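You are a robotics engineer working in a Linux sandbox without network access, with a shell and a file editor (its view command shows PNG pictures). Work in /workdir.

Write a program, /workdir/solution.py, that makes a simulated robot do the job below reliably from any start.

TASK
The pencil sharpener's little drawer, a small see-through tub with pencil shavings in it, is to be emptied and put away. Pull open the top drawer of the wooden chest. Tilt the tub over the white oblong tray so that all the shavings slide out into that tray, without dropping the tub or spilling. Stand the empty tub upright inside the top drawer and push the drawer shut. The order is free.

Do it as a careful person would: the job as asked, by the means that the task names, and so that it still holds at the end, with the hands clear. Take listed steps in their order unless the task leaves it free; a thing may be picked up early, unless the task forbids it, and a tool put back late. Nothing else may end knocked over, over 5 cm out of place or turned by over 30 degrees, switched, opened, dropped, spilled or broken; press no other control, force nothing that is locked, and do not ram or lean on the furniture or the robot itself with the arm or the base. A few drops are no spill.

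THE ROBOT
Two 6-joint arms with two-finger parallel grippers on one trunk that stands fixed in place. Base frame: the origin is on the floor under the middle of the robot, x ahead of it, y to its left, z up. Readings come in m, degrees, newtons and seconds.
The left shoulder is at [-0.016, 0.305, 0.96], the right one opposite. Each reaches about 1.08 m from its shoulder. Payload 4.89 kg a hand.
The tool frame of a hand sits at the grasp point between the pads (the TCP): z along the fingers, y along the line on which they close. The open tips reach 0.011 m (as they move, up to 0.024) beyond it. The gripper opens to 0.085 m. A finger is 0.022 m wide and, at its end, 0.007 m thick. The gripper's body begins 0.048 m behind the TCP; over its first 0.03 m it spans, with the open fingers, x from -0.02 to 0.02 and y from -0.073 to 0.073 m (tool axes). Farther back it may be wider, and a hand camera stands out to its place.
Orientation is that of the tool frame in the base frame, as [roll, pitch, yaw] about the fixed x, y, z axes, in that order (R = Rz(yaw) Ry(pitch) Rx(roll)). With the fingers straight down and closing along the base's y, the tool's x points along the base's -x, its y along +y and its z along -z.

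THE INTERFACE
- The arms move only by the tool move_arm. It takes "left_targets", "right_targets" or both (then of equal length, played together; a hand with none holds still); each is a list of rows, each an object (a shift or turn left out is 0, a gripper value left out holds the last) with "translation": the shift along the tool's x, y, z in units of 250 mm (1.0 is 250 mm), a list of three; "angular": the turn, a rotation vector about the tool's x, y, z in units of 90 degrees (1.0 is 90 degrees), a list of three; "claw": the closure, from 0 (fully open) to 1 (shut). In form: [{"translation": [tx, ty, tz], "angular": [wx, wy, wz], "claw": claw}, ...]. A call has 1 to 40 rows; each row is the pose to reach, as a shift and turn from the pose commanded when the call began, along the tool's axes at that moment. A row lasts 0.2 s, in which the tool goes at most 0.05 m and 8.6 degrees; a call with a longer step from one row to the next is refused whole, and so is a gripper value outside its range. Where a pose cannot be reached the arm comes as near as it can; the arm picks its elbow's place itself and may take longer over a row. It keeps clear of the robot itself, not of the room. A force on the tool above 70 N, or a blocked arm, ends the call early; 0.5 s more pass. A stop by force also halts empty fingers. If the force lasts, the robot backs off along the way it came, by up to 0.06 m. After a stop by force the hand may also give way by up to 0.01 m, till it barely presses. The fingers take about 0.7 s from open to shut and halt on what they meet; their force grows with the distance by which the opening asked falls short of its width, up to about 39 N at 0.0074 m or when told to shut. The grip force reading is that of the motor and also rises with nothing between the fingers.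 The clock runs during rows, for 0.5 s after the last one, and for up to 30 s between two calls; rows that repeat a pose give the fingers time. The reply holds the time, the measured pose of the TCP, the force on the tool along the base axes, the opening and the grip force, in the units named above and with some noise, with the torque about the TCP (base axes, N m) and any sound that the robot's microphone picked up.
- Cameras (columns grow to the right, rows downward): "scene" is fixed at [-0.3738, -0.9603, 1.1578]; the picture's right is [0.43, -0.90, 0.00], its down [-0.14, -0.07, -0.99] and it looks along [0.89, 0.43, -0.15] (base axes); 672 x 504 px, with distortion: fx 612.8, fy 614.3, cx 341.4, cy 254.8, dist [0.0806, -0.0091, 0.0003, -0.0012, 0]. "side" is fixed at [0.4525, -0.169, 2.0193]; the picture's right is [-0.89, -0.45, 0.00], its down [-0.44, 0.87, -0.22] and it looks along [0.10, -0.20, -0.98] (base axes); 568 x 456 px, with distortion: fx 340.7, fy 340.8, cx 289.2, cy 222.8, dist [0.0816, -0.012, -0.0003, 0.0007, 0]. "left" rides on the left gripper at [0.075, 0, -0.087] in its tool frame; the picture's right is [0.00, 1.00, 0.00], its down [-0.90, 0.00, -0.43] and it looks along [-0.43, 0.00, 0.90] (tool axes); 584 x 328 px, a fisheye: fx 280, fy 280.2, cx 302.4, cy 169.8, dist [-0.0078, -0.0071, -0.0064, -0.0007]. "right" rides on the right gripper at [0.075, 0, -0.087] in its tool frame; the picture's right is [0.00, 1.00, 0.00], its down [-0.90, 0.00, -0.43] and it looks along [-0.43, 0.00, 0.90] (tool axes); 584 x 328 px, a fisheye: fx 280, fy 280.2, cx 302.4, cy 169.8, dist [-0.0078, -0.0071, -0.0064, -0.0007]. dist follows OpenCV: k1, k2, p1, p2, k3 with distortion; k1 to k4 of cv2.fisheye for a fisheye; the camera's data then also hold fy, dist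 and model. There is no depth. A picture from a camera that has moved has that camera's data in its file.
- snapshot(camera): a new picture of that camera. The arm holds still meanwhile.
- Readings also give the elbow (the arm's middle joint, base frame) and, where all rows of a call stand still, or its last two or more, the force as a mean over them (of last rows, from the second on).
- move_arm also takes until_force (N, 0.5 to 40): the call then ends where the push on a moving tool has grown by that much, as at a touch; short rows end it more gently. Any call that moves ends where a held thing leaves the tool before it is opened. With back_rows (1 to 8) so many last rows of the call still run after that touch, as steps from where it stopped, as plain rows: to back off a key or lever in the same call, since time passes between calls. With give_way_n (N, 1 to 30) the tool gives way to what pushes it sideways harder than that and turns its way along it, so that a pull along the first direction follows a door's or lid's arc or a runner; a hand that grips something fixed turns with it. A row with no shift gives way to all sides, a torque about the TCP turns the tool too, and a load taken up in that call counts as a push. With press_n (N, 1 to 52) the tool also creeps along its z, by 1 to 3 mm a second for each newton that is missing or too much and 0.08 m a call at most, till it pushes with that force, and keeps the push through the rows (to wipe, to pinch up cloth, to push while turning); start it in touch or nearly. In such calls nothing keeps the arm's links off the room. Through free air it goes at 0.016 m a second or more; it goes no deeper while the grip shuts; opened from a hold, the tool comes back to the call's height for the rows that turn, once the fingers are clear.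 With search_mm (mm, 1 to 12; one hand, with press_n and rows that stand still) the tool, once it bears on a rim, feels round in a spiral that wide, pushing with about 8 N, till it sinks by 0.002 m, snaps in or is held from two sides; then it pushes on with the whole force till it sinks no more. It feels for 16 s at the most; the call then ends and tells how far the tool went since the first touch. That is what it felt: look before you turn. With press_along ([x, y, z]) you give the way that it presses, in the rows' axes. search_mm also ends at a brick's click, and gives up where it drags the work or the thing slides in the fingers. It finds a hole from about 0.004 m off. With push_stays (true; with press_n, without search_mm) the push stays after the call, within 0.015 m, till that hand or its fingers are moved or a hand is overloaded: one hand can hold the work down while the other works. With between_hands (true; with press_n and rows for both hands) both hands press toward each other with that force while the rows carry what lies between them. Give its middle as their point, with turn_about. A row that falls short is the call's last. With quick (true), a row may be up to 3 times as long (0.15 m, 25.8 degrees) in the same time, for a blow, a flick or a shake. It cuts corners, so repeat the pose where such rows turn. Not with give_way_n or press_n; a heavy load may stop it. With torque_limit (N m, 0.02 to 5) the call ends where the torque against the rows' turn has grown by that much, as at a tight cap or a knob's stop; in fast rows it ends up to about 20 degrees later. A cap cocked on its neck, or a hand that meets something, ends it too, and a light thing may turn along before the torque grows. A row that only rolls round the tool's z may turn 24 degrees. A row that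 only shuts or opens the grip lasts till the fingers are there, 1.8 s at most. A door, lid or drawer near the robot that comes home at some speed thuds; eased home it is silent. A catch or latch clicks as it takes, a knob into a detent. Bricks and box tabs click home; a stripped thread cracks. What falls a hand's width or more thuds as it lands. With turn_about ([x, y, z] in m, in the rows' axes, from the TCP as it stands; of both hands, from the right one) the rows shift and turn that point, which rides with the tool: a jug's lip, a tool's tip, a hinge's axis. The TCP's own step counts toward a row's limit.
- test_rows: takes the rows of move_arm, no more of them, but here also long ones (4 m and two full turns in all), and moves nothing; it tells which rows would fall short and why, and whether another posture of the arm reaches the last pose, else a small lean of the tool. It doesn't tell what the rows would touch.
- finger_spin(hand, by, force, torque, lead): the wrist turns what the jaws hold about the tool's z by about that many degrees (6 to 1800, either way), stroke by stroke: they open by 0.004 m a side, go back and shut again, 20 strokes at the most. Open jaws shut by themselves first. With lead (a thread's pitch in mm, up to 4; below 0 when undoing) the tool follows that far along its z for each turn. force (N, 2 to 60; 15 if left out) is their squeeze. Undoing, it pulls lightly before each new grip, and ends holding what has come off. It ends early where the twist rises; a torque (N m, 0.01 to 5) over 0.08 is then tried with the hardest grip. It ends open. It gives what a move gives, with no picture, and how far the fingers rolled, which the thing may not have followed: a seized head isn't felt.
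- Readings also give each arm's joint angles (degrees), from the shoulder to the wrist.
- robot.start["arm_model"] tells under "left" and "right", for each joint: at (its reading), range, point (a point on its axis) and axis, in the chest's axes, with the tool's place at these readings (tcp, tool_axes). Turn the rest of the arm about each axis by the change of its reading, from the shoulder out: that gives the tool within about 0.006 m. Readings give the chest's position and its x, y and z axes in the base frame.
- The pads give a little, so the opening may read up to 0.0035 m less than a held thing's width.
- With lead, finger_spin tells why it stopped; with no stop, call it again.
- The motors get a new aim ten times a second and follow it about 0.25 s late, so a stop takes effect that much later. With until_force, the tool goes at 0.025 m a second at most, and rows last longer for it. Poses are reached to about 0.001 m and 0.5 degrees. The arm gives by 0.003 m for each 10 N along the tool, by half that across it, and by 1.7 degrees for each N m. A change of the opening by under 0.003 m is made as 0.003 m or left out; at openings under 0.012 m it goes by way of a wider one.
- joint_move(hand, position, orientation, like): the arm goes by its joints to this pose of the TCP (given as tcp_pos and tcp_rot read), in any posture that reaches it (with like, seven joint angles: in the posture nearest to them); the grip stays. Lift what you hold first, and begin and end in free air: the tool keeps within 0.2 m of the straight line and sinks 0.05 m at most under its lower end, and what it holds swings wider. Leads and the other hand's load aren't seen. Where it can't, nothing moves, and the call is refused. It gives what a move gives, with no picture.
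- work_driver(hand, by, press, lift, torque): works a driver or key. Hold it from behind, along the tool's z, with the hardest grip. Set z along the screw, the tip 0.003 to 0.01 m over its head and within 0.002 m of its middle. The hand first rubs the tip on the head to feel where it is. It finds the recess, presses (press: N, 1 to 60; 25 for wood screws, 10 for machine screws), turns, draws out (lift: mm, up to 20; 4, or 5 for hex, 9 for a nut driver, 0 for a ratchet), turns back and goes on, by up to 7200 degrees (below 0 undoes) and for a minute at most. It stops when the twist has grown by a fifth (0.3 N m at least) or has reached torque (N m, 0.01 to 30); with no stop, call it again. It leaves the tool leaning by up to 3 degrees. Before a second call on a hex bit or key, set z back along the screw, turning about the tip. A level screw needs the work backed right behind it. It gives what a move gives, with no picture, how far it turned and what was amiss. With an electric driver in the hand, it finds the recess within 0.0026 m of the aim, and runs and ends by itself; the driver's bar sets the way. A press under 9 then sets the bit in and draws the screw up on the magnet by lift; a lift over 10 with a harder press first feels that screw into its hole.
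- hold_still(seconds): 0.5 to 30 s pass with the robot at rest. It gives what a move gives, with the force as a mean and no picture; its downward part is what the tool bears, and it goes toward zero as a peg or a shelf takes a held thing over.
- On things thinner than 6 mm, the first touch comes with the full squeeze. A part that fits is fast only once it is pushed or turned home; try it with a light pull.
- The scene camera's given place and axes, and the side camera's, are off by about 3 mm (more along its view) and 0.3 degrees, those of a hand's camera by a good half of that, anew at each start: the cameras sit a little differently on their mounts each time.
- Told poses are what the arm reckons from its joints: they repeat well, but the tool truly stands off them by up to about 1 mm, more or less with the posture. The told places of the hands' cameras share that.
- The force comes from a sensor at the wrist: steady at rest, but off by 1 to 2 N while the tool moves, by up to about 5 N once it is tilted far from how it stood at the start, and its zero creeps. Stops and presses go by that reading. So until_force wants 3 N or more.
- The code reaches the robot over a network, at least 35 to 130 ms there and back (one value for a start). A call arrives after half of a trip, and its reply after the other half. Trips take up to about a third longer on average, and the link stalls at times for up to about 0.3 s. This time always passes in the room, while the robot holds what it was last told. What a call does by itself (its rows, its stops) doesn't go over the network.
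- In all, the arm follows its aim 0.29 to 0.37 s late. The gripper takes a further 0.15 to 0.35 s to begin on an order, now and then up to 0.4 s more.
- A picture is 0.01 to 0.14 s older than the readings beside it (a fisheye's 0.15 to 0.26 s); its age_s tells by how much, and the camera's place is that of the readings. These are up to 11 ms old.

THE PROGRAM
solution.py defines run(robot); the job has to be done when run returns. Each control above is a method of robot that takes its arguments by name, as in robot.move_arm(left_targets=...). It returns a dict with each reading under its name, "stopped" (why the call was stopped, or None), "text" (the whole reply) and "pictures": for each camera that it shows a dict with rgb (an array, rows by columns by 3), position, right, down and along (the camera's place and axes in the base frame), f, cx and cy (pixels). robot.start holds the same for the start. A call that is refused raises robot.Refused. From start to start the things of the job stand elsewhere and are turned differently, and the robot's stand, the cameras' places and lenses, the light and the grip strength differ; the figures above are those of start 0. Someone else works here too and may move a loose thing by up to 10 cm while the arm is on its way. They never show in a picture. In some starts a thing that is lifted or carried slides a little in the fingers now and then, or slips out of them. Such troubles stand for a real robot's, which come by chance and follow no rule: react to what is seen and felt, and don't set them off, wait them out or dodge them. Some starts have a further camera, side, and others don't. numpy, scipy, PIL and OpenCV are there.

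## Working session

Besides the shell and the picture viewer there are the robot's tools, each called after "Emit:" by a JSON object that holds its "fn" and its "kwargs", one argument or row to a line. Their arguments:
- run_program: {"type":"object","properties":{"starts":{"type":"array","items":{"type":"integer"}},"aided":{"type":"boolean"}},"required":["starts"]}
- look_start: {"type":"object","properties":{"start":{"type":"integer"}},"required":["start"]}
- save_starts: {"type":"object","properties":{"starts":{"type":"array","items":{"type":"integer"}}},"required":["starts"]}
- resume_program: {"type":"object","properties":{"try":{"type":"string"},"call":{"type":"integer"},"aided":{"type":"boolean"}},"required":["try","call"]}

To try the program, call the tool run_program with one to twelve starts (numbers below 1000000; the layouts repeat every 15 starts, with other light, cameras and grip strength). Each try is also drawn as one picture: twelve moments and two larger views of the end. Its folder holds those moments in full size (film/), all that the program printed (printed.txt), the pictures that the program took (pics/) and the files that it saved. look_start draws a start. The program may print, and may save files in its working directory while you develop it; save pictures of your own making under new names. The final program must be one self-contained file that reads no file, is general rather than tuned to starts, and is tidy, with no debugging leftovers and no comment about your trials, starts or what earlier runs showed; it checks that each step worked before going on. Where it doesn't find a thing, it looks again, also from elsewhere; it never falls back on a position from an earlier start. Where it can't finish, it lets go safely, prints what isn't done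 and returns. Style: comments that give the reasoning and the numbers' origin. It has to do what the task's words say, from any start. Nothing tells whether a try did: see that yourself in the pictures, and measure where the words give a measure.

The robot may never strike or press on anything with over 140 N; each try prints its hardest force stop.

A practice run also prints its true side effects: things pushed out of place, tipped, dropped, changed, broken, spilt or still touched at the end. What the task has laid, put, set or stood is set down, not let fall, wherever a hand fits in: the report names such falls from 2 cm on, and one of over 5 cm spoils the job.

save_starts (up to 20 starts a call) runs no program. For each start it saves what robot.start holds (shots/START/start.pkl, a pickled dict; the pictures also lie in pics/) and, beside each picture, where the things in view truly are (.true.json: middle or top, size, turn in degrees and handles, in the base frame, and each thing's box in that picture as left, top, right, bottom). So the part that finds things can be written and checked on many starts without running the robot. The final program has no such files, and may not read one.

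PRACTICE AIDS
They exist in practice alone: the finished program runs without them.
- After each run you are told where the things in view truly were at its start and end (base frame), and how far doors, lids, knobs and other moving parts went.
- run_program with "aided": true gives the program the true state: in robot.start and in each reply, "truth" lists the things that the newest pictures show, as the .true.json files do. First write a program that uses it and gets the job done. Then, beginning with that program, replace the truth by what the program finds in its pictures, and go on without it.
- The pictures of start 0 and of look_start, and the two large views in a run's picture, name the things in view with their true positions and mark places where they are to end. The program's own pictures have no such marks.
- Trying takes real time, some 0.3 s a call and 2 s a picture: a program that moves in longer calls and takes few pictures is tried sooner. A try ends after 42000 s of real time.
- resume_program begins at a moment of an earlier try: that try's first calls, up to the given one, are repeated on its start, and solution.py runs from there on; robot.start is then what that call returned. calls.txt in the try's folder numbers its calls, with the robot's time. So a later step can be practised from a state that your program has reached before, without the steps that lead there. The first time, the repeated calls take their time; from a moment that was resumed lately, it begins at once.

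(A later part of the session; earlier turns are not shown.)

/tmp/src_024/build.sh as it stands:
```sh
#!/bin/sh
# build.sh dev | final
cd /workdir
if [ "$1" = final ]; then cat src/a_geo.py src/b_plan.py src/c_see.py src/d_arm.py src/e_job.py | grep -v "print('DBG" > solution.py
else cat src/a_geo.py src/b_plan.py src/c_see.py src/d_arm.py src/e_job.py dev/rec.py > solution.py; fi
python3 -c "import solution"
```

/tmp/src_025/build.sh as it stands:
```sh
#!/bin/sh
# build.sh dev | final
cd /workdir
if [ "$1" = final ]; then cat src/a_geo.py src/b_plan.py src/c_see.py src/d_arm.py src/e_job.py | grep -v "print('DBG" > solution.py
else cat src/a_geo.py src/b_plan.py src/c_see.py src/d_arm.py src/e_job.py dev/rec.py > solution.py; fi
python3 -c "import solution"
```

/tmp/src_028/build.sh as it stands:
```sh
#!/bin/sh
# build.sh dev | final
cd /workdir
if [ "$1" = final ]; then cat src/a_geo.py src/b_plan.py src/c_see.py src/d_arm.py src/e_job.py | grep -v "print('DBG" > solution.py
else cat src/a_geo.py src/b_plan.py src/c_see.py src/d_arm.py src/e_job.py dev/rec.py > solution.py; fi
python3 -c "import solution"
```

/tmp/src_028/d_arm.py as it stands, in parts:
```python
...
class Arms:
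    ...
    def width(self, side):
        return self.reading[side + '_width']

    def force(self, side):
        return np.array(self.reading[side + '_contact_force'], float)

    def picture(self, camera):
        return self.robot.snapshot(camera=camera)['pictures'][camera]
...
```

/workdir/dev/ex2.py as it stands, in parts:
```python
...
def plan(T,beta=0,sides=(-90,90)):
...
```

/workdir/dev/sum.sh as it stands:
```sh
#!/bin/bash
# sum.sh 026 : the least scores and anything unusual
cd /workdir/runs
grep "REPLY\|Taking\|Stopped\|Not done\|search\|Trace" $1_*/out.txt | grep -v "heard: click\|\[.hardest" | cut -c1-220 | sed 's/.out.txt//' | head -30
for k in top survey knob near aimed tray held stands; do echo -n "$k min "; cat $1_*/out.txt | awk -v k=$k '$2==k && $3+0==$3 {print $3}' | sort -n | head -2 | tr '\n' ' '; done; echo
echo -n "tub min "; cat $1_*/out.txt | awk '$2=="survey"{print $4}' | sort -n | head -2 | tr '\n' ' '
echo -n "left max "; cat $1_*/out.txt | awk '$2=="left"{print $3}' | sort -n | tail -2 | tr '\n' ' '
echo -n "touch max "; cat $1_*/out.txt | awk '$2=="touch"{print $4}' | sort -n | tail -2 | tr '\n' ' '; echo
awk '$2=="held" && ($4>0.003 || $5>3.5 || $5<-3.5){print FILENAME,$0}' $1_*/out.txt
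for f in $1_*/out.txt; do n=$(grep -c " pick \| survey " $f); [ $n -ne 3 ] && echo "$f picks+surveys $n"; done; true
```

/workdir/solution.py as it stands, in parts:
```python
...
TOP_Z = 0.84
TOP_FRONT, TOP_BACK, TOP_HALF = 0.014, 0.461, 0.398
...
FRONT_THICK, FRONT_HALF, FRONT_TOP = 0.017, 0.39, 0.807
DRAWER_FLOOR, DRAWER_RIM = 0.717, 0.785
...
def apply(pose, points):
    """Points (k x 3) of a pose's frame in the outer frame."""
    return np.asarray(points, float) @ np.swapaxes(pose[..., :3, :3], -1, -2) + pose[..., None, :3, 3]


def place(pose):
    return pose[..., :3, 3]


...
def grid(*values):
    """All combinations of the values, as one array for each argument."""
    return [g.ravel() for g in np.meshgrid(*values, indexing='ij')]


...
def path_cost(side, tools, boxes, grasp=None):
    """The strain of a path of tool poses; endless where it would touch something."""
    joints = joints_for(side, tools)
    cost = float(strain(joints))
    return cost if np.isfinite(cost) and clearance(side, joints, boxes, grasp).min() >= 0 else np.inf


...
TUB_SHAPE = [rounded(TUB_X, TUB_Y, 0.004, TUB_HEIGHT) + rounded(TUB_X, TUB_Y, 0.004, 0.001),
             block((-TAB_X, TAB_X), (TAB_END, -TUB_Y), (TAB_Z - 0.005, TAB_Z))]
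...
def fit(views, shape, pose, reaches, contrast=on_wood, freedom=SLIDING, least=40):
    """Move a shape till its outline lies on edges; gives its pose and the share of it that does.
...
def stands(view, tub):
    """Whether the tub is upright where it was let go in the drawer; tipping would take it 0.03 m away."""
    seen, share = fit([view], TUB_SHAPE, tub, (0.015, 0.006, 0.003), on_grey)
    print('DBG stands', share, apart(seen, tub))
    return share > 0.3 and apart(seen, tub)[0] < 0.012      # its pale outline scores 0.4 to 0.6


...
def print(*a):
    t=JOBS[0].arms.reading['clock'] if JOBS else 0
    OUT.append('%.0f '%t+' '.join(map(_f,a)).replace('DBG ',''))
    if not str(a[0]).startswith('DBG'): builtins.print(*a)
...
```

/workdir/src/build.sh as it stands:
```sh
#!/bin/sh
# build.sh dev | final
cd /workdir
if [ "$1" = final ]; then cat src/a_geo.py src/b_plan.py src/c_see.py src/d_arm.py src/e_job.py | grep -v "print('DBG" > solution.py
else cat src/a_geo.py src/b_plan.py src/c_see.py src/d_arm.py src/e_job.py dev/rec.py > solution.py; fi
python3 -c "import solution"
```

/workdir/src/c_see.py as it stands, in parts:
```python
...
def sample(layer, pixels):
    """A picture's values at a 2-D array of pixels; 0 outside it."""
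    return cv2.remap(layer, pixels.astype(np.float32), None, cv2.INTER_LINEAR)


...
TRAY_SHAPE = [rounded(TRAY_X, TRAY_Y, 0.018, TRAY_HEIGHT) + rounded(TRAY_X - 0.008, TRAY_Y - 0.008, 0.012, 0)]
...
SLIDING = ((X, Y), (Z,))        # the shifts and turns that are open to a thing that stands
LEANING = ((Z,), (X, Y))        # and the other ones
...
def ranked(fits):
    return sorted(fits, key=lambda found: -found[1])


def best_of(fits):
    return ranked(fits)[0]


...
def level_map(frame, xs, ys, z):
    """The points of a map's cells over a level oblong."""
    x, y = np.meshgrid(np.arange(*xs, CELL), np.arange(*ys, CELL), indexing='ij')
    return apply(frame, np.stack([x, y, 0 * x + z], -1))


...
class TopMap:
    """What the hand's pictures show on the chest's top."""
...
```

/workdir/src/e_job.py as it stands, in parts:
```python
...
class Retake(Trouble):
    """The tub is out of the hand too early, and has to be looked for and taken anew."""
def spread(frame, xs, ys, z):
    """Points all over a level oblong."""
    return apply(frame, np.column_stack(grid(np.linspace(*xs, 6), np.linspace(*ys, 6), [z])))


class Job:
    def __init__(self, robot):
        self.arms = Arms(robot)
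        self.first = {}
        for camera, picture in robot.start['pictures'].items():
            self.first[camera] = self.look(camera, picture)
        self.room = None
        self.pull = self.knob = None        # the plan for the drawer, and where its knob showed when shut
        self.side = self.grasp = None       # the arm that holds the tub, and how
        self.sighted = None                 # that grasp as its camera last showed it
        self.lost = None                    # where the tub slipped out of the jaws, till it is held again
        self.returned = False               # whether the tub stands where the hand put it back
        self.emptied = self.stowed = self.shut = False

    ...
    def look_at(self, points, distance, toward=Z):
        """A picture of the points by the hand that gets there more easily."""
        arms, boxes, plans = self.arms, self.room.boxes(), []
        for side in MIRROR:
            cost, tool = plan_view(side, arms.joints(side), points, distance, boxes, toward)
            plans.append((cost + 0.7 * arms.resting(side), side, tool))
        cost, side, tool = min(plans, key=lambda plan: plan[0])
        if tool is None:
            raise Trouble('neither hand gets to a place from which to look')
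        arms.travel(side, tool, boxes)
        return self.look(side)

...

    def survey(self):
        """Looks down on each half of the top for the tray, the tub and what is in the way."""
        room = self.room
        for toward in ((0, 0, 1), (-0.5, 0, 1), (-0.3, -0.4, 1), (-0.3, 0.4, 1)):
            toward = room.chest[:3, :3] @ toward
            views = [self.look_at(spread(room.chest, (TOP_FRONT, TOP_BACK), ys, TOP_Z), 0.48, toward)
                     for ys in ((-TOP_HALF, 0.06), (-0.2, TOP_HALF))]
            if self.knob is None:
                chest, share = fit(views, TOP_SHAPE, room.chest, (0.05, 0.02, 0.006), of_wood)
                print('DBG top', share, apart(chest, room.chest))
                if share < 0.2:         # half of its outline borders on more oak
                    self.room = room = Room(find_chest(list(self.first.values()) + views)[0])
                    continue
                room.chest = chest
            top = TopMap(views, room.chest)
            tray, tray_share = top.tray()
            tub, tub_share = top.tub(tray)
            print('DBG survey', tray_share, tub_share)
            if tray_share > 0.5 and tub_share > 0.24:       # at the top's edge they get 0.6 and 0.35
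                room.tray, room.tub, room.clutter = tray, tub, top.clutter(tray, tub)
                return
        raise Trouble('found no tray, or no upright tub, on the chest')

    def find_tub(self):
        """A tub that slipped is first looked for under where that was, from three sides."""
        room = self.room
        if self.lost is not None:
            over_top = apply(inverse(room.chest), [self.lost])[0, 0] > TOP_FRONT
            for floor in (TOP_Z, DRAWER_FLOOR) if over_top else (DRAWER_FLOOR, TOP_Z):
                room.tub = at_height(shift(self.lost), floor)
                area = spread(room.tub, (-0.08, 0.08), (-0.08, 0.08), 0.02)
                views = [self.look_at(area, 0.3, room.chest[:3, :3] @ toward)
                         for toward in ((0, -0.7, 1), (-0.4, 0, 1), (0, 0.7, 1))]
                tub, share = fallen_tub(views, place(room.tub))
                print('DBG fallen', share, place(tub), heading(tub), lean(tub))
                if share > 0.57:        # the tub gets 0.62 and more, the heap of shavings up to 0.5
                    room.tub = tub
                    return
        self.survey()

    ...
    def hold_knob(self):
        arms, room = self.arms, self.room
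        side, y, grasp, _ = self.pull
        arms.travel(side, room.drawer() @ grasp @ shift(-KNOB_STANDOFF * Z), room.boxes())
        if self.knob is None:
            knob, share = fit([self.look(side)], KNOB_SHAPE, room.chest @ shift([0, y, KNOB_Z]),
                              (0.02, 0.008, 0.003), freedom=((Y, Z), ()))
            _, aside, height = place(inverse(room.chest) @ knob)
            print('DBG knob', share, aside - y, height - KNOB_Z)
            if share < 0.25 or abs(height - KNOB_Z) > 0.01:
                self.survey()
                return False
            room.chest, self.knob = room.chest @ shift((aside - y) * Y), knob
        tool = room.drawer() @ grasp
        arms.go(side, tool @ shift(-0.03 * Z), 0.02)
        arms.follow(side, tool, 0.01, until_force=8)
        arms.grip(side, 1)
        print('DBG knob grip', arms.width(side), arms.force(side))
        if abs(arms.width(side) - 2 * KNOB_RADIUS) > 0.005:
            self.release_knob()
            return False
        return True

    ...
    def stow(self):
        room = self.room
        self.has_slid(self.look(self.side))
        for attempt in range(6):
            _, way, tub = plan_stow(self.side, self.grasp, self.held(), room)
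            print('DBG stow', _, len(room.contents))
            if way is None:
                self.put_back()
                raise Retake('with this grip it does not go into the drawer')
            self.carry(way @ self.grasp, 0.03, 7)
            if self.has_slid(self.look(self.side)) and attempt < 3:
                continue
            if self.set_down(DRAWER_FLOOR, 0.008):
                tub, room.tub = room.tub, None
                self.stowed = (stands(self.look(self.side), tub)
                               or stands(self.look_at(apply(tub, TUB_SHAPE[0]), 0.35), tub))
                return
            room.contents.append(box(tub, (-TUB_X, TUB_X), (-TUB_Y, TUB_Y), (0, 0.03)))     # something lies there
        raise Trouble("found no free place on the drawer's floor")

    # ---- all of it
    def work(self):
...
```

```bash
cd /workdir && cat dev/v.py; python3 dev/v.py 034_start74 110 137 2 1.0; ls view
```

```text
import sys;sys.path.insert(0,'/workdir/dev')
from lib import *
# v.py run t0 t1 cols scale
ims=[]
for t,c,v,r in replay(sys.argv[1]):
    if float(sys.argv[2])<=r['clock']<=float(sys.argv[3]):
        im=bgr(v);room=r['room']
        if r['grasp'] is not None and r['sighted'] is not None and c in MIRROR: draw(im,v,TUB_SHAPE,v.tool@inverse(r['sighted']))
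        elif room and room.tub is not None: draw(im,v,TUB_SHAPE,room.tub)
        if room and room.tray is not None: draw(im,v,TRAY_SHAPE,room.tray,1,(255,0,0))
        ims.append(label(im,'%.0f %s'%(r['clock'],t)))
save(mont(ims,int(sys.argv[4]),float(sys.argv[5])))
a.png
all_left.png
all_right.png
all_scene.png
all_side.png
b.png
```

View /workdir/view/a.png

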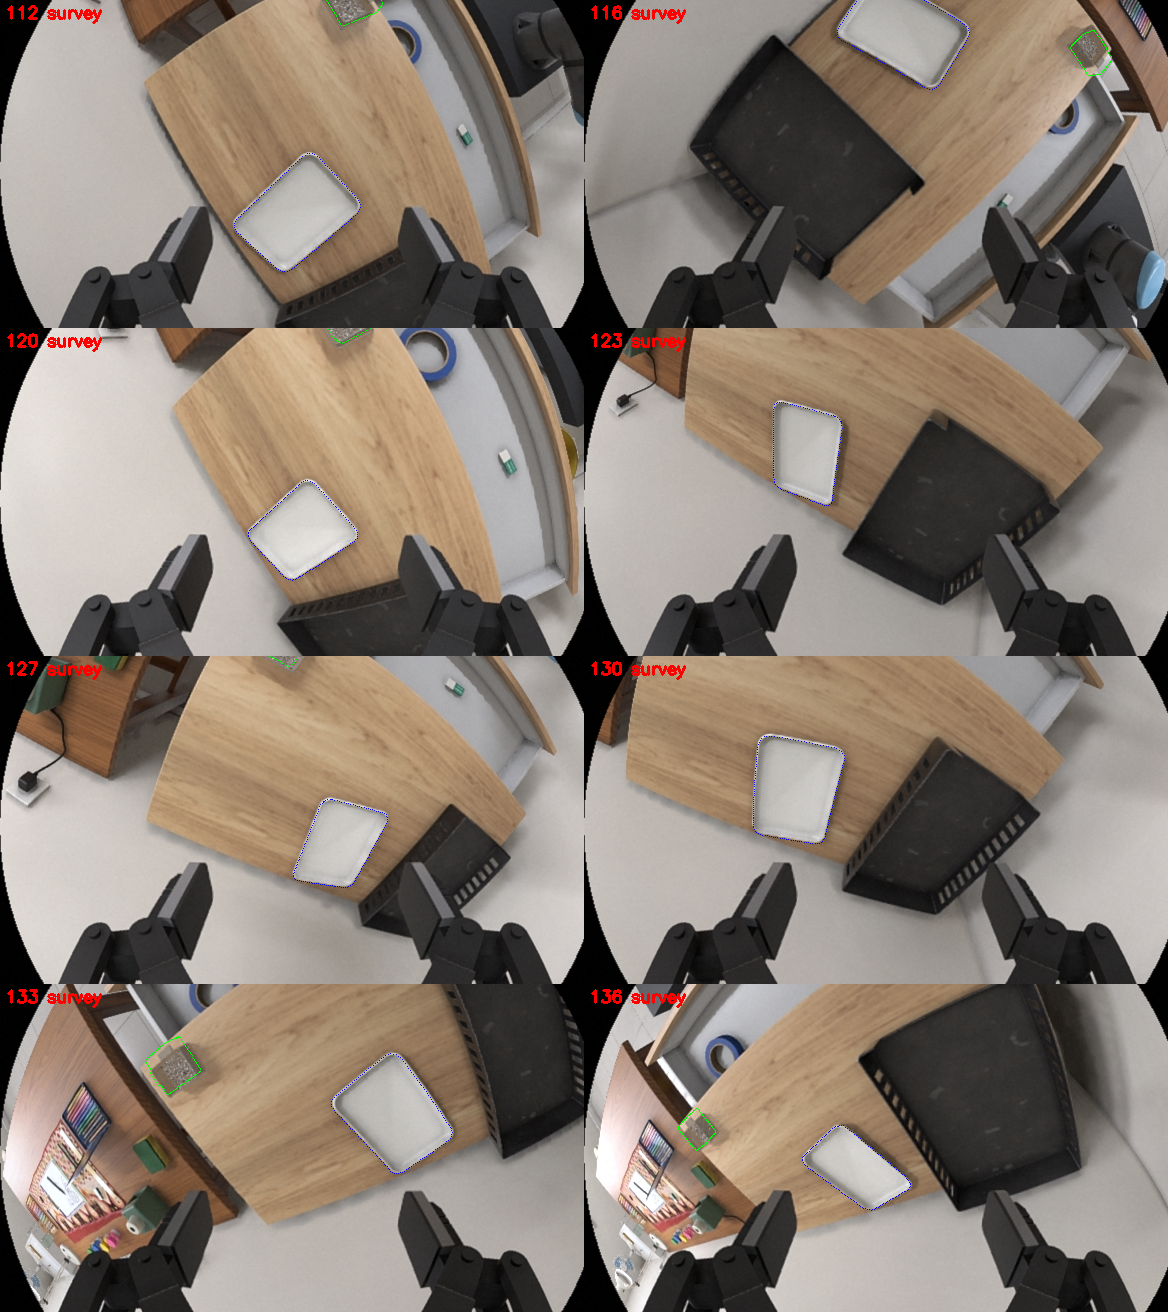

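```bash
cd /workdir && cp -r src /tmp/src_034 && python3 - <<'EOF'
import re
p='src/e_job.py';s=open(p).read()
old=s[s.index("    def survey(self):"):s.index("            if self.knob is None:\n                chest, share = fit(views")]
new='''    def survey(self):
        """Looks down on each half of the top for the tray, the tub and what is in the way.

        Those two pictures may cut off a corner, so further tries take the top in quarters.
        """
        room, middle = self.room, (TOP_FRONT + TOP_BACK) / 2
        halves = [(TOP_FRONT, TOP_BACK)], [(-TOP_HALF, 0.06), (-0.2, TOP_HALF)]
        quarters = [(TOP_FRONT - 0.05, middle), (middle, TOP_BACK)], [(-TOP_HALF - 0.05, 0), (0, TOP_HALF)]
        for parts, toward in ((halves, Z), (quarters, Z), (quarters, (-0.3, -0.4, 1)), (quarters, (-0.3, 0.4, 1))):
            views = [self.look_at(spread(room.chest, xs, ys, TOP_Z), 0.48, room.chest[:3, :3] @ toward)
                     for xs, ys in itertools.product(*parts)]
'''
s=s.replace(old,new)
s=s.replace("        cost, side, tool = min(plans, key=lambda plan: plan[0])\n","        _, side, tool = min(plans, key=lambda plan: plan[0])\n")
s=s.replace("print('DBG knob grip', arms.width(side), arms.force(side))","print('DBG knob grip', arms.width(side), arms.reading[side + '_contact_force'])")
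s=s.replace('''                               or stands(self.look_at(apply(tub, TUB_SHAPE[0]), 0.35), tub))
                return
''','''                               or stands(self.look_at(apply(tub, TUB_SHAPE[0]), 0.35), tub))
                if self.stowed:
                    return
                self.lost = place(tub)
                raise Retake('it does not stand where it was let go')
''')
s=s.replace("# where the tub slipped out of the jaws, till it is held again","# where the tub got away, till it is held again")
s=s.replace('"""A tub that slipped is first looked for under where that was, from three sides."""','"""A tub that got away is first looked for under where that was, from three sides."""')
open(p,'w').write(s)
p='src/d_arm.py';s=open(p).read()
s=s.replace('''    def force(self, side):
        return np.array(self.reading[side + '_contact_force'], float)

''','')
open(p,'w').write(s)
EOF
src/build.sh final; awk 'length>120{print FILENAME": "FNR": "length}' src/*.py; python3 -m pyflakes solution.py 2>&1 | head; python3 -m pycodestyle --max-line-length=120 solution.py 2>&1 | head; cat dev/mkfault.sh; ls dev; python3 --version
```

```text
src/b_plan.py: 228: 121
src/b_plan.py: 257: 123
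src/b_plan.py: 336: 121
src/c_see.py: 305: 122
src/c_see.py: 341: 122
src/c_see.py: 377: 126
src/c_see.py: 391: 126
src/c_see.py: 393: 127
python3.13: No module named pyflakes
python3.13: No module named pycodestyle
#!/bin/sh
cd /workdir; src/build.sh dev; cat dev/fault.py >> solution.py; echo "FAULTS=$1" >> solution.py; python3 -c "import solution"
aided.py
base.py
ex1.py
ex2.py
ex5.py
ex6.py
fault.py
kin.py
lib.py
meas1.py
meas2.py
meas3.py
meas4.py
mkfault.sh
parts.py
probe.py
rec.py
s0.txt
s1.txt
s2.txt
shuffle.py
study.py
study2.py
study3.py
study4.py
sum.sh
t.py
t2.py
t_chest.py
t_fall.py
t_held.py
t_slid.py
t_top.py
t_tray2.py
t_way.py
tr.py
util.py
v.py
v_empty.py
vlog.py
Python 3.13.15
```

```bash
cd /workdir && diff -r /tmp/src_034 src; awk 'length>120{print FILENAME": "FNR": "$0}' src/*.py; cat dev/fault.py; ls runs | tail -3
```

```text
diff -r /tmp/src_034/d_arm.py src/d_arm.py
20,22d19
<     def force(self, side):
<         return np.array(self.reading[side + '_contact_force'], float)
< 
diff -r /tmp/src_034/e_job.py src/e_job.py
22c22
<         self.lost = None                    # where the tub slipped out of the jaws, till it is held again
---
>         self.lost = None                    # where the tub got away, till it is held again
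39c39
<         cost, side, tool = min(plans, key=lambda plan: plan[0])
---
>         _, side, tool = min(plans, key=lambda plan: plan[0])
59,64c59,68
<         """Looks down on each half of the top for the tray, the tub and what is in the way."""
<         room = self.room
<         for toward in ((0, 0, 1), (-0.5, 0, 1), (-0.3, -0.4, 1), (-0.3, 0.4, 1)):
<             toward = room.chest[:3, :3] @ toward
<             views = [self.look_at(spread(room.chest, (TOP_FRONT, TOP_BACK), ys, TOP_Z), 0.48, toward)
<                      for ys in ((-TOP_HALF, 0.06), (-0.2, TOP_HALF))]
---
>         """Looks down on each half of the top for the tray, the tub and what is in the way.
> 
>         Those two pictures may cut off a corner, so further tries take the top in quarters.
>         """
>         room, middle = self.room, (TOP_FRONT + TOP_BACK) / 2
>         halves = [(TOP_FRONT, TOP_BACK)], [(-TOP_HALF, 0.06), (-0.2, TOP_HALF)]
>         quarters = [(TOP_FRONT - 0.05, middle), (middle, TOP_BACK)], [(-TOP_HALF - 0.05, 0), (0, TOP_HALF)]
>         for parts, toward in ((halves, Z), (quarters, Z), (quarters, (-0.3, -0.4, 1)), (quarters, (-0.3, 0.4, 1))):
>             views = [self.look_at(spread(room.chest, xs, ys, TOP_Z), 0.48, room.chest[:3, :3] @ toward)
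>                      for xs, ys in itertools.product(*parts)]
82c86
<         """A tub that slipped is first looked for under where that was, from three sides."""
---
>         """A tub that got away is first looked for under where that was, from three sides."""
116c120
<         print('DBG knob grip', arms.width(side), arms.force(side))
---
>         print('DBG knob grip', arms.width(side), arms.reading[side + '_contact_force'])
359c363,366
<                 return
---
>                 if self.stowed:
>                     return
>                 self.lost = place(tub)
>                 raise Retake('it does not stand where it was let go')
src/b_plan.py: 228:     nearer, way, facing, sweep = grid((0, 0.012, 0.025, 0.045), (-1, 1), np.arange(0, 360, 10), np.arange(-120, 121, 30))
src/b_plan.py: 257:         if costs[k] + carries.get(key, (0,))[0] < best[0] and np.isfinite(path_cost(side, pours[k] @ grasp, boxes, grasp)):
src/b_plan.py: 336:     x, y, facing = grid(np.arange(0.115, room.opening - 0.02, 0.01), np.arange(-0.27, 0.28, 0.03), np.arange(0, 360, 15))
src/c_see.py: 305:         self.points = level_map(chest, (TOP_FRONT + 0.006, TOP_BACK - 0.005), (0.006 - TOP_HALF, TOP_HALF - 0.005), TOP_Z)
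src/c_see.py: 341:         return best_of(fit(self.views, TRAY_SHAPE, pose, (0.025, 0.012, 0.004), of_tray) for pose, _ in ranked(found)[:3])
src/c_see.py: 377:     for (count, reach), freedom in itertools.product(((72, 0.012), (24, 0.008), (10, 0.004), (5, 0.003)), (LEANING, SLIDING)):
src/c_see.py: 391:     over_front, under_top = (cells[..., 0] + toward[..., 0] / toward[..., 2] * (z - DRAWER_FLOOR) for z in (FRONT_TOP, TOP_Z))
src/c_see.py: 393:     light, warmth, green = (a - np.median(a[seen]) for a in (sample(b, pixels) for b in (view.light, view.warmth, view.green)))


# ---- DEV FAULTS (aided runs only; truth is used only to pick the fault)
YAWS=[-67,76,110,-13,84,15,-158,50,-85,-1,-171,55,104,-37,86]
_run2=run
def run(robot):
    y=[t['yaw'] for t in robot.start['truth'] if t['name']=='palette tray'][0]
    fault=FAULTS[YAWS.index(int(round(y)))];print('FAULT',fault)
    done=[]
    def once():
        if done: return False
        done.append(1);return True
    def drop(job):
        a=job.arms;a.grip(job.side,0);a.grip(job.side,1);job.check_hold()
    def wrap(name,before=None,after=None):
        f=getattr(Job,name)
        def g(job,*a,**k):
            if before and once(): before(job)
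            r=f(job,*a,**k)
            if after and once(): after(job)
            return r
        setattr(Job,name,g)
    def back(job):
        job.put_back();raise Retake('test')
    def quit(job): raise Trouble('test')
    def off(d,ang):
        def f(job): job.room.tub=shift(d*unit(place(job.room.tub)-place(job.room.tray)))@job.room.tub@turn(Z,ang)
        return f
    def slide(job):
        a=job.arms;t=a.tool(job.side);a.follow(job.side,shift(-0.028*Z)@t,0.01);a.grip(job.side,0);a.grip(job.side,1);a.follow(job.side,t,0.01)
    if fault=='slide_lift': wrap('pour',before=slide)
    if fault=='slide_empty': wrap('stow',before=slide)
    if fault=='drop_lift': wrap('pour',before=drop)
    if fault=='drop_tray': wrap('reach_tray',after=drop)
    if fault=='drop_60': wrap('still_aimed',after=drop)
    if fault=='drop_empty': wrap('stow',before=drop)
    if fault=='drop_drawer': wrap('set_down',before=drop)
    if fault=='back_tray': wrap('reach_tray',after=back)
    if fault=='back_stow': wrap('set_down',before=back)
    if fault=='quit_60': wrap('still_aimed',after=quit)
    if fault=='quit_knob': wrap('release_knob',before=quit)
    if fault=='off8': wrap('take_tub',before=off(.07,40))
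    if fault=='off2': wrap('take_tub',before=off(.025,15))
    if fault=='drop_half':
        f=Job.carry
        def g(job,tools,*a,**k):
            if np.ndim(tools)==3 and len(tools)==31 and once():
                f(job,tools[:16],*a,**k);drop(job)
            return f(job,tools,*a,**k)
        Job.carry=g
    if fault[:5]=='drop@':
        f2=Job.carry
        def g2(job,tools,*a,**k):
            if a==(0.01,2.5) and once():
                f2(job,tools[:(int(fault[5:])-60)//5],*a,**k);job.arms.grip(job.side,0);job.arms.wait(0.5);job.lost,job.grasp=place(job.held()),None;raise Retake('test')
            return f2(job,tools,*a,**k)
        Job.carry=g2
    _run2(robot)
034_start69
034_start71
034_start74
```

```bash
cd /workdir && python3 - <<'EOF'
def rep(p,pairs):
    s=open(p).read()
    for a,b in pairs:
        assert s.count(a)==1,(p,a)
        s=s.replace(a,b)
    open(p,'w').write(s)
rep('src/b_plan.py',[
("    nearer, way, facing, sweep = grid((0, 0.012, 0.025, 0.045), (-1, 1), np.arange(0, 360, 10), np.arange(-120, 121, 30))\n",
 "    nearer, way, facing, sweep = grid((0, 0.012, 0.025, 0.045), (-1, 1),\n                                      np.arange(0, 360, 10), np.arange(-120, 121, 30))\n"),
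("        if costs[k] + carries.get(key, (0,))[0] < best[0] and np.isfinite(path_cost(side, pours[k] @ grasp, boxes, grasp)):\n",
 "        at_least = costs[k] + carries.get(key, (0,))[0]\n        if at_least < best[0] and np.isfinite(path_cost(side, pours[k] @ grasp, boxes, grasp)):\n"),
("    x, y, facing = grid(np.arange(0.115, room.opening - 0.02, 0.01), np.arange(-0.27, 0.28, 0.03), np.arange(0, 360, 15))\n",
 "    x, y, facing = grid(np.arange(0.115, room.opening - 0.02, 0.01),\n                        np.arange(-0.27, 0.28, 0.03), np.arange(0, 360, 15))\n")])
rep('src/c_see.py',[
("        self.points = level_map(chest, (TOP_FRONT + 0.006, TOP_BACK - 0.005), (0.006 - TOP_HALF, TOP_HALF - 0.005), TOP_Z)\n",
 "        self.points = level_map(chest, (TOP_FRONT + 0.006, TOP_BACK - 0.005),\n                                (0.006 - TOP_HALF, TOP_HALF - 0.005), TOP_Z)\n"),
("        return best_of(fit(self.views, TRAY_SHAPE, pose, (0.025, 0.012, 0.004), of_tray) for pose, _ in ranked(found)[:3])\n",
 "        return best_of(fit(self.views, TRAY_SHAPE, pose, (0.025, 0.012, 0.004), of_tray)\n                       for pose, _ in ranked(found)[:3])\n"),
("    for (count, reach), freedom in itertools.product(((72, 0.012), (24, 0.008), (10, 0.004), (5, 0.003)), (LEANING, SLIDING)):\n",
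 "    rounds = (72, 0.012), (24, 0.008), (10, 0.004), (5, 0.003)      # ever fewer poses, fitted ever more finely\n    for (count, reach), freedom in itertools.product(rounds, (LEANING, SLIDING)):\n"),
("    over_front, under_top = (cells[..., 0] + toward[..., 0] / toward[..., 2] * (z - DRAWER_FLOOR) for z in (FRONT_TOP, TOP_Z))\n",
 "    over_front, under_top = (cells[..., 0] + toward[..., 0] / toward[..., 2] * (z - DRAWER_FLOOR)\n                             for z in (FRONT_TOP, TOP_Z))\n"),
("    light, warmth, green = (a - np.median(a[seen]) for a in (sample(b, pixels) for b in (view.light, view.warmth, view.green)))\n",
 "    layers = [sample(layer, pixels) for layer in (view.light, view.warmth, view.green)]\n    light, warmth, green = (layer - np.median(layer[seen]) for layer in layers)\n")])
rep('dev/fault.py',[("    if fault=='drop_half':\n","""    if fault in('quarters','both'):
        f3=TopMap.tub
        TopMap.tub=lambda top,tray:(None,0.0) if len(top.views)==2 else f3(top,tray)
    if fault in('nostand','both'):
        global stands
        f4=stands;n=[]
        def stands(v,t):
            n.append(1);return f4(v,t) and len(n)>2
    if fault=='drop_half':\n""")])
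EOF
awk 'length>120{print FILENAME": "FNR": "$0}' src/*.py; dev/mkfault.sh "['both','quarters']*8"; tail -2 solution.py
```

```text
    _run2(robot)
FAULTS=['both','quarters']*8
```

Emit:
{"fn": "run_program", "kwargs": {
  "starts": [30,31,32,33,34,35,36,37,38,40,42,44],
  "aided": true
}}

```text
start 30: the program ran to its end; ended at 245 s after 103 calls; force stops 0; side effects: none; picture: runs/035_start30/film.png
truly, at the start (base frame, m): top chest drawer middle [0.724, -0.582, 0.734], slid to 0.0 (shut 0.0, open 0.343); shavings tub middle [0.523, -0.851, 0.86], turned 163.0 degrees; palette tray middle [0.815, -0.707, 0.848], turned -67.0 degrees
truly, at the end (base frame, m): top chest drawer middle [0.724, -0.582, 0.734], slid to 0.0 (shut 0.0, open 0.343); shavings tub middle [0.841, -0.458, 0.737], turned -30.0 degrees; palette tray middle [0.815, -0.707, 0.848], turned -67.0 degrees
truly, parts that move: top chest drawer slides from 0 (shut) to 343 (open) mm: 0 at the start, 0 to 231.8 on the way, 0 at the end; second chest drawer slides from 0 (shut) to 343 (open) mm: 0 at the start, 0 to 0 on the way, 0 at the end; third chest drawer slides from 0 (shut) to 343 (open) mm: -0 at the start, -0 to -0 on the way, -0 at the end; pencil tin lid turns from 0 (shut) to 104 (open) degrees: 104 at the start, 104 to 104 on the way, 104 at the end
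FAULT both
Taking the tub anew: it does not stand where it was let go
The tub is emptied and stands in the shut drawer.

start 31: the program ran to its end; ended at 199 s after 79 calls; force stops 0; side effects: none; picture: runs/035_start31/film.png
truly, at the start (base frame, m): top chest drawer middle [0.923, 0.1, 0.734], slid to 0.0 (shut 0.0, open 0.343); shavings tub middle [0.849, -0.213, 0.86], turned 56.0 degrees; palette tray middle [0.86, 0.0, 0.848], turned 76.0 degrees
truly, at the end (base frame, m): top chest drawer middle [0.923, 0.1, 0.734], slid to -0.0 (shut 0.0, open 0.343); shavings tub middle [1.012, 0.215, 0.737], turned 60.0 degrees; palette tray middle [0.86, 0.0, 0.848], turned 76.0 degrees
truly, parts that move: top chest drawer slides from 0 (shut) to 343 (open) mm: 0 at the start, 0 to 300 on the way, -0 at the end; second chest drawer slides from 0 (shut) to 343 (open) mm: 0 at the start, 0 to 0 on the way, 0 at the end; third chest drawer slides from 0 (shut) to 343 (open) mm: -0 at the start, -0 to -0 on the way, -0 at the end
FAULT quarters
The tub is emptied and stands in the shut drawer.

start 32: the program ran to its end; ended at 271 s after 110 calls; force stops 0; side effects: none; picture: runs/035_start32/film.png
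truly, at the start (base frame, m): top chest drawer middle [0.923, 0.15, 0.734], slid to 0.0 (shut 0.0, open 0.343); shavings tub middle [1.051, -0.149, 0.86], turned 28.0 degrees; palette tray middle [0.882, 0.118, 0.848], turned 110.0 degrees
truly, at the end (base frame, m): top chest drawer middle [0.923, 0.15, 0.734], slid to 0.0 (shut 0.0, open 0.343); shavings tub middle [0.903, 0.392, 0.737], turned 105.0 degrees; palette tray middle [0.882, 0.118, 0.848], turned 110.0 degrees
truly, parts that move: top chest drawer slides from 0 (shut) to 343 (open) mm: 0 at the start, 0 to 298 on the way, 0 at the end; second chest drawer slides from 0 (shut) to 343 (open) mm: 0 at the start, 0 to 0 on the way, 0 at the end; third chest drawer slides from 0 (shut) to 343 (open) mm: -0 at the start, -0 to -0 on the way, -0 at the end
FAULT both
Taking the tub anew: it does not stand where it was let go
The tub is emptied and stands in the shut drawer.

start 33: the program ran to its end; ended at 188 s after 77 calls; force stops 0; side effects: none; picture: runs/035_start33/film.png
truly, at the start (base frame, m): top chest drawer middle [0.923, 0.1, 0.734], slid to 0.0 (shut 0.0, open 0.343); shavings tub middle [1.048, -0.094, 0.86], turned 104.0 degrees; palette tray middle [0.872, -0.201, 0.848], turned -13.0 degrees
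truly, at the end (base frame, m): top chest drawer middle [0.923, 0.1, 0.734], slid to 0.0 (shut 0.0, open 0.343); shavings tub middle [0.906, 0.346, 0.737], turned -168.0 degrees; palette tray middle [0.872, -0.201, 0.848], turned -13.0 degrees
truly, parts that move: top chest drawer slides from 0 (shut) to 343 (open) mm: 0 at the start, 0 to 296.4 on the way, 0 at the end; second chest drawer slides from 0 (shut) to 343 (open) mm: 0 at the start, 0 to 0 on the way, 0 at the end; third chest drawer slides from 0 (shut) to 343 (open) mm: -0 at the start, -0 to -0 on the way, -0 at the end; pencil tin lid turns from 0 (shut) to 104 (open) degrees: 104 at the start, 104 to 104 on the way, 104 at the end
FAULT quarters
The tub is emptied and stands in the shut drawer.

start 34: the program ran to its end; ended at 271 s after 110 calls; force stops 0; side effects: none; picture: runs/035_start34/film.png
truly, at the start (base frame, m): top chest drawer middle [0.873, 0.15, 0.734], slid to 0.0 (shut 0.0, open 0.343); shavings tub middle [0.951, -0.183, 0.86], turned -153.0 degrees; palette tray middle [1.044, 0.045, 0.848], turned 84.0 degrees
truly, at the end (base frame, m): top chest drawer middle [0.873, 0.15, 0.734], slid to 0.0 (shut 0.0, open 0.343); shavings tub middle [0.849, 0.387, 0.737], turned -76.0 degrees; palette tray middle [1.044, 0.045, 0.848], turned 84.0 degrees
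truly, parts that move: top chest drawer slides from 0 (shut) to 343 (open) mm: 0 at the start, 0 to 299.4 on the way, 0 at the end; second chest drawer slides from 0 (shut) to 343 (open) mm: 0 at the start, 0 to 0 on the way, 0 at the end; third chest drawer slides from 0 (shut) to 343 (open) mm: -0 at the start, -0 to -0 on the way, -0 at the end; pencil tin lid turns from 0 (shut) to 104 (open) degrees: 104 at the start, 104 to 104 on the way, 104 at the end
FAULT both
Taking the tub anew: it does not stand where it was let go
The tub is emptied and stands in the shut drawer.

start 35: the program ran to its end; ended at 187 s after 76 calls; force stops 0; side effects: none; picture: runs/035_start35/film.png
truly, at the start (base frame, m): top chest drawer middle [0.923, 0.1, 0.734], slid to 0.0 (shut 0.0, open 0.343); shavings tub middle [0.82, -0.239, 0.86], turned -156.0 degrees; palette tray middle [0.96, 0.015, 0.848], turned 15.0 degrees
truly, at the end (base frame, m): top chest drawer middle [0.923, 0.1, 0.734], slid to 0.0 (shut 0.0, open 0.343); shavings tub middle [0.965, 0.017, 0.737], turned -180.0 degrees; palette tray middle [0.96, 0.015, 0.848], turned 15.0 degrees
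truly, parts that move: top chest drawer slides from 0 (shut) to 343 (open) mm: 0 at the start, 0 to 300.7 on the way, 0 at the end; second chest drawer slides from 0 (shut) to 343 (open) mm: 0 at the start, 0 to 0 on the way, 0 at the end; third chest drawer slides from 0 (shut) to 343 (open) mm: -0 at the start, -0 to -0 on the way, -0 at the end; pencil tin lid turns from 0 (shut) to 104 (open) degrees: 104 at the start, 104 to 104 on the way, 104 at the end
FAULT quarters
The tub is emptied and stands in the shut drawer.

start 36: the program ran to its end; ended at 260 s after 108 calls; force stops 0; side effects: none; picture: runs/035_start36/film.png
truly, at the start (base frame, m): top chest drawer middle [0.873, 0.1, 0.734], slid to 0.0 (shut 0.0, open 0.343); shavings tub middle [0.894, -0.104, 0.86], turned -121.0 degrees; palette tray middle [0.893, 0.075, 0.848], turned -158.0 degrees
truly, at the end (base frame, m): top chest drawer middle [0.873, 0.1, 0.734], slid to 0.0 (shut 0.0, open 0.343); shavings tub middle [0.91, 0.016, 0.737], turned -134.0 degrees; palette tray middle [0.893, 0.075, 0.848], turned -158.0 degrees
truly, parts that move: top chest drawer slides from 0 (shut) to 343 (open) mm: 0 at the start, 0 to 299.8 on the way, 0 at the end; second chest drawer slides from 0 (shut) to 343 (open) mm: 0 at the start, 0 to 0 on the way, 0 at the end; third chest drawer slides from 0 (shut) to 343 (open) mm: -0 at the start, -0 to -0 on the way, -0 at the end
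FAULT both
Taking the tub anew: it does not stand where it was let go
The tub is emptied and stands in the shut drawer.

start 37: the program ran to its end; ended at 195 s after 78 calls; force stops 0; side effects: none; picture: runs/035_start37/film.png
truly, at the start (base frame, m): top chest drawer middle [0.823, 0.1, 0.734], slid to 0.0 (shut 0.0, open 0.343); shavings tub middle [1.029, -0.252, 0.86], turned 13.0 degrees; palette tray middle [0.9, 0.043, 0.848], turned 50.0 degrees
truly, at the end (base frame, m): top chest drawer middle [0.823, 0.1, 0.734], slid to 0.0 (shut 0.0, open 0.343); shavings tub middle [0.804, 0.345, 0.737], turned 106.0 degrees; palette tray middle [0.9, 0.043, 0.848], turned 50.0 degrees
truly, parts that move: top chest drawer slides from 0 (shut) to 343 (open) mm: 0 at the start, 0 to 297 on the way, 0 at the end; second chest drawer slides from 0 (shut) to 343 (open) mm: 0 at the start, 0 to 0 on the way, 0 at the end; third chest drawer slides from 0 (shut) to 343 (open) mm: -0 at the start, -0 to -0 on the way, -0 at the end
FAULT quarters
The tub is emptied and stands in the shut drawer.

start 38: the program ran to its end; ended at 262 s after 108 calls; force stops 0; side effects: none; picture: runs/035_start38/film.png
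truly, at the start (base frame, m): top chest drawer middle [0.923, 0.15, 0.734], slid to 0.0 (shut 0.0, open 0.343); shavings tub middle [0.796, -0.074, 0.86], turned 179.0 degrees; palette tray middle [0.932, -0.048, 0.848], turned -85.0 degrees
truly, at the end (base frame, m): top chest drawer middle [0.923, 0.15, 0.734], slid to 0.0 (shut 0.0, open 0.343); shavings tub middle [0.906, 0.399, 0.737], turned -165.0 degrees; palette tray middle [0.932, -0.048, 0.848], turned -85.0 degrees
truly, parts that move: top chest drawer slides from 0 (shut) to 343 (open) mm: 0 at the start, 0 to 298.3 on the way, 0 at the end; second chest drawer slides from 0 (shut) to 343 (open) mm: 0 at the start, 0 to 0 on the way, 0 at the end; third chest drawer slides from 0 (shut) to 343 (open) mm: -0 at the start, -0 to -0 on the way, -0 at the end
FAULT both
Taking the tub anew: it does not stand where it was let go
The tub is emptied and stands in the shut drawer.

start 40: the program ran to its end; ended at 272 s after 109 calls; force stops 0; side effects: none; picture: runs/035_start40/film.png
truly, at the start (base frame, m): top chest drawer middle [0.923, 0.15, 0.734], slid to 0.0 (shut 0.0, open 0.343); shavings tub middle [1.015, -0.133, 0.86], turned 18.0 degrees; palette tray middle [0.924, 0.064, 0.848], turned -171.0 degrees
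truly, at the end (base frame, m): top chest drawer middle [0.923, 0.15, 0.734], slid to 0.0 (shut 0.0, open 0.343); shavings tub middle [0.903, 0.395, 0.737], turned 105.0 degrees; palette tray middle [0.924, 0.064, 0.848], turned -170.0 degrees
truly, parts that move: top chest drawer slides from 0 (shut) to 343 (open) mm: 0 at the start, 0 to 295.6 on the way, 0 at the end; second chest drawer slides from 0 (shut) to 343 (open) mm: 0 at the start, 0 to 0 on the way, 0 at the end; third chest drawer slides from 0 (shut) to 343 (open) mm: -0 at the start, -0 to -0 on the way, -0 at the end
FAULT both
Taking the tub anew: it does not stand where it was let go
The tub is emptied and stands in the shut drawer.

start 42: the program ran to its end; ended at 267 s after 109 calls; force stops 0; side effects: none; picture: runs/035_start42/film.png
truly, at the start (base frame, m): top chest drawer middle [0.823, 0.1, 0.734], slid to 0.0 (shut 0.0, open 0.343); shavings tub middle [0.79, -0.069, 0.86], turned 61.0 degrees; palette tray middle [0.972, -0.147, 0.848], turned 104.0 degrees
truly, at the end (base frame, m): top chest drawer middle [0.823, 0.1, 0.734], slid to 0.0 (shut 0.0, open 0.343); shavings tub middle [0.874, 0.036, 0.737], turned 61.0 degrees; palette tray middle [0.972, -0.147, 0.848], turned 104.0 degrees
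truly, parts that move: top chest drawer slides from 0 (shut) to 343 (open) mm: 0 at the start, 0 to 286.9 on the way, 0 at the end; second chest drawer slides from 0 (shut) to 343 (open) mm: 0 at the start, 0 to 0 on the way, 0 at the end; third chest drawer slides from 0 (shut) to 343 (open) mm: -0 at the start, -0 to -0 on the way, -0 at the end
FAULT both
Taking the tub anew: it does not stand where it was let go
The tub is emptied and stands in the shut drawer.

start 44: the program ran to its end; ended at 256 s after 105 calls; force stops 0; side effects: none; picture: runs/035_start44/film.png
truly, at the start (base frame, m): top chest drawer middle [0.15, -0.973, 0.734], slid to 0.0 (shut 0.0, open 0.343); shavings tub middle [0.057, -0.866, 0.86], turned 101.0 degrees; palette tray middle [0.154, -1.128, 0.848], turned 86.0 degrees
truly, at the end (base frame, m): top chest drawer middle [0.15, -0.973, 0.734], slid to 0.0 (shut 0.0, open 0.343); shavings tub middle [0.321, -0.943, 0.737], turned -90.0 degrees; palette tray middle [0.154, -1.128, 0.848], turned 86.0 degrees
truly, parts that move: top chest drawer slides from 0 (shut) to 343 (open) mm: 0 at the start, 0 to 219.5 on the way, 0 at the end; second chest drawer slides from 0 (shut) to 343 (open) mm: 0 at the start, 0 to 0 on the way, 0 at the end; third chest drawer slides from 0 (shut) to 343 (open) mm: -0 at the start, -0 to -0 on the way, -0 at the end
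FAULT both
Taking the tub anew: it does not stand where it was let go
The tub is emptied and stands in the shut drawer.
```

```bash
cd /workdir && dev/sum.sh 035 | cut -c1-260; grep -h " survey " runs/035_*/out.txt | awk '$4>0{printf "%s/%s ",$3,$4}'; echo; src/build.sh final; grep -n "DBG\|LOG\|pickle\|open(" solution.py; wc solution.py; python3 - <<'EOF'
import ast,re,collections
s=open('/workdir/solution.py').read();t=ast.parse(s)
# names defined but never read
loads=collections.Counter(n.id for n in ast.walk(t) if isinstance(n,ast.Name) and isinstance(n.ctx,ast.Load))
attrs=collections.Counter(n.attr for n in ast.walk(t) if isinstance(n,ast.Attribute) and isinstance(n.ctx,ast.Load))
for n in ast.walk(t):
    if isinstance(n,(ast.FunctionDef,ast.ClassDef)) and not loads[n.name] and not attrs[n.name]: print('unused def',n.name)
    if isinstance(n,ast.Attribute) and isinstance(n.ctx,ast.Store) and not attrs[n.attr]: print('unused attr',n.attr)
    if isinstance(n,ast.FunctionDef):
        st={m.id for m in ast.walk(n) if isinstance(m,ast.Name) and isinstance(m.ctx,ast.Store)}|{a.arg for a in n.args.args}
        ld={m.id for m in ast.walk(n) if isinstance(m,ast.Name) and isinstance(m.ctx,ast.Load)}
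        if st-ld-{'_'}: print('unused local',n.name,st-ld-{'_'})
for n in t.body:
    if isinstance(n,ast.Assign):
        for m in ast.walk(n.targets[0]):
            if isinstance(m,ast.Name) and not loads[m.id]: print('unused const',m.id)
    if isinstance(n,(ast.Import,ast.ImportFrom)):
        for a in n.names:
            if not loads[a.asname or a.name]: print('unused import',a.name)
for i,l in enumerate(s.split('\n'),1):
    if '#' in l and re.search(r'\d',l.split('#',1)[1]): print(i,l.split('#',1)[1].strip())
EOF
```

```text
035_start30:153 Taking the tub anew: it does not stand where it was let go
035_start32:168 Taking the tub anew: it does not stand where it was let go
035_start33:109 tray search 0.667 (0.0038 179.331)
035_start34:164 Taking the tub anew: it does not stand where it was let go
035_start36:158 Taking the tub anew: it does not stand where it was let go
035_start38:159 Taking the tub anew: it does not stand where it was let go
035_start40:170 Taking the tub anew: it does not stand where it was let go
035_start42:166 Taking the tub anew: it does not stand where it was let go
035_start44:170 Taking the tub anew: it does not stand where it was let go
top min 0.228 0.274 survey min 0.663 0.677 knob min 0.450 0.479 near min 0.570 0.606 aimed min 0.646 0.723 tray min 0.634 0.724 held min 0.822 0.833 stands min 0.485 0.494 
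tub min 0.0000 0.0000 left max 0.0003 0.0025 touch max 0.0031 0.0067 
035_start30/out.txt picks+surveys 6
035_start31/out.txt picks+surveys 5
035_start32/out.txt picks+surveys 6
035_start33/out.txt picks+surveys 5
035_start34/out.txt picks+surveys 6
035_start35/out.txt picks+surveys 5
035_start36/out.txt picks+surveys 6
035_start37/out.txt picks+surveys 5
035_start38/out.txt picks+surveys 6
035_start40/out.txt picks+surveys 6
035_start42/out.txt picks+surveys 6
035_start44/out.txt picks+surveys 6
0.723/0.441 0.740/0.454 0.836/0.548 0.786/0.398 0.761/0.513 0.817/0.519 0.663/0.508 0.681/0.506 0.726/0.470 0.801/0.507 0.830/0.364 0.853/0.375 0.781/0.510 0.857/0.536 0.760/0.451 0.773/0.454 0.762/0.303 0.807/0.295 0.677/0.462 0.706/0.457 0.747/0.418 0.833/0.467 0.748/0.465 0.769/0.478 
 1555 10308 79452 solution.py
unused def lean
unused def run
unused local __init__ {'edge'}
unused import least_squares
129 At rest an arm points ahead, drawn in, with the fingers down at 1.17 m.
248 on the fifth joint lies 2 degrees or more inside what test_rows allows.
334 Wants 0.03 m to the room, which near either end may shrink to what that end has.
387 the runners end at 0.343 m
410 0.007 m beyond the TCP, and their tips then stay clear of the drawer's front.
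430 and one that slips out of them falls less than 0.05 m.
432 Tilts of the tub. The shavings slide from a slope of about 30 degrees on, which puts their
433 flow between the first two. A corner's groove holds the last ones up to a slope of 40 degrees,
434 so the pour goes on to 50 wherever the arm reaches that far.
494 All stays over the tray's rim and, late in the pour, over a heap of 0.03 m.
504 along it, either way: about its middle or, in a far tray, nearer, yet 0.04 m from the rim.
505 They land 0.013 m ahead of the lip.
514 beyond 60 degrees they would run over a finger
656 the 6 calms the grain in the dark
667 The commonest colour, with a bonus if there is also oak, which is 0.39 warmer.
713 The camera sits up to 3 mm off its told place, nearly all the play that the tub has between
840 Profiles across the outline: the reach spans 16 taps, and the blur is 3 of them.
878 Oak has a warmth of 0.4 and a green of 0.025; the desk is redder, the bucket greener.
1015 the 24 ways in which a box can lie
1046 its pale outline scores 0.4 to 0.6
1058 Shavings give 0.015 and more, the camera's grain 0.005 at most.
1239 at the top's edge they get 0.6 and 0.35
1255 the tub gets 0.62 and more, the heap of shavings up to 0.5
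1353 An outline that only partly lies on the tub scores up to 0.46.
1400 Those two scatter by up to 0.002 m and 5 degrees.
1410 The true outline scores 0.6 and more, or 0.37 where the wall is behind it. One that
1411 shares a single side with it scores up to 0.55, but drifts off along that side.
1459 full it gives 0.7, glints 0.01
```

```bash
cd /workdir && grep " top " runs/035_*/out.txt | awk '{print $1,$3,$4,$5}' | sed 's/runs.//;s/.out.txt//' | paste - - ; grep " top 0" runs/02[4-9]_*/out.txt runs/03[0-4]_*/out.txt | awk '{print $3,$1,$4,$5}' | sort -n | head -12
```

```text
035_start30:12 0.228 (0.0199 0.502)	035_start30:26 0.274 (0.0011 0.408)
035_start31:11 0.554 (0.0169 1.161)	035_start31:24 0.495 (0.0005 0.047)
035_start32:11 0.493 (0.0194 0.784)	035_start32:32 0.379 (0.0024 0.267)
035_start33:11 0.526 (0.0166 0.878)	035_start33:29 0.371 (0.0023 0.125)
035_start34:11 0.496 (0.0050 0.565)	035_start34:30 0.429 (0.0041 0.298)
035_start35:12 0.488 (0.0185 1.270)	035_start35:31 0.349 (0.0062 0.157)
035_start36:11 0.456 (0.0102 0.314)	035_start36:24 0.448 (0.0007 0.157)
035_start37:12 0.479 (0.0037 1.270)	035_start37:32 0.331 (0.0055 0.094)
035_start38:12 0.368 (0.0199 0.910)	035_start38:32 0.304 (0.0066 0.157)
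035_start40:12 0.506 (0.0148 0.878)	035_start40:32 0.352 (0.0014 0.078)
035_start42:11 0.467 (0.0057 0.094)	035_start42:30 0.339 (0.0087 0.047)
035_start44:10 0.294 (0.0106 0.784)	035_start44:31 0.315 (0.0051 0.0000)
0.229 runs/032_start30/out.txt:11 (0.0195 0.502)
0.274 runs/024_start119/out.txt:10 (0.0051 0.251)
0.287 runs/029_start43919/out.txt:10 (0.0117 0.486)
0.288 runs/032_start44/out.txt:10 (0.0107 0.721)
0.288 runs/033_start59/out.txt:10 (0.0044 0.078)
0.298 runs/031_start15/out.txt:11 (0.0105 0.455)
0.300 runs/034_start74/out.txt:10 (0.0157 1.270)
0.311 runs/034_start60/out.txt:11 (0.0090 0.392)
0.311 runs/034_start65/out.txt:82 (0.0188 0.486)
0.312 runs/029_start6249/out.txt:11 (0.0183 0.361)
0.312 runs/034_start60/out.txt:72 (0.0095 0.361)
0.316 runs/026_start150/out.txt:11 (0.0144 0.235)
```

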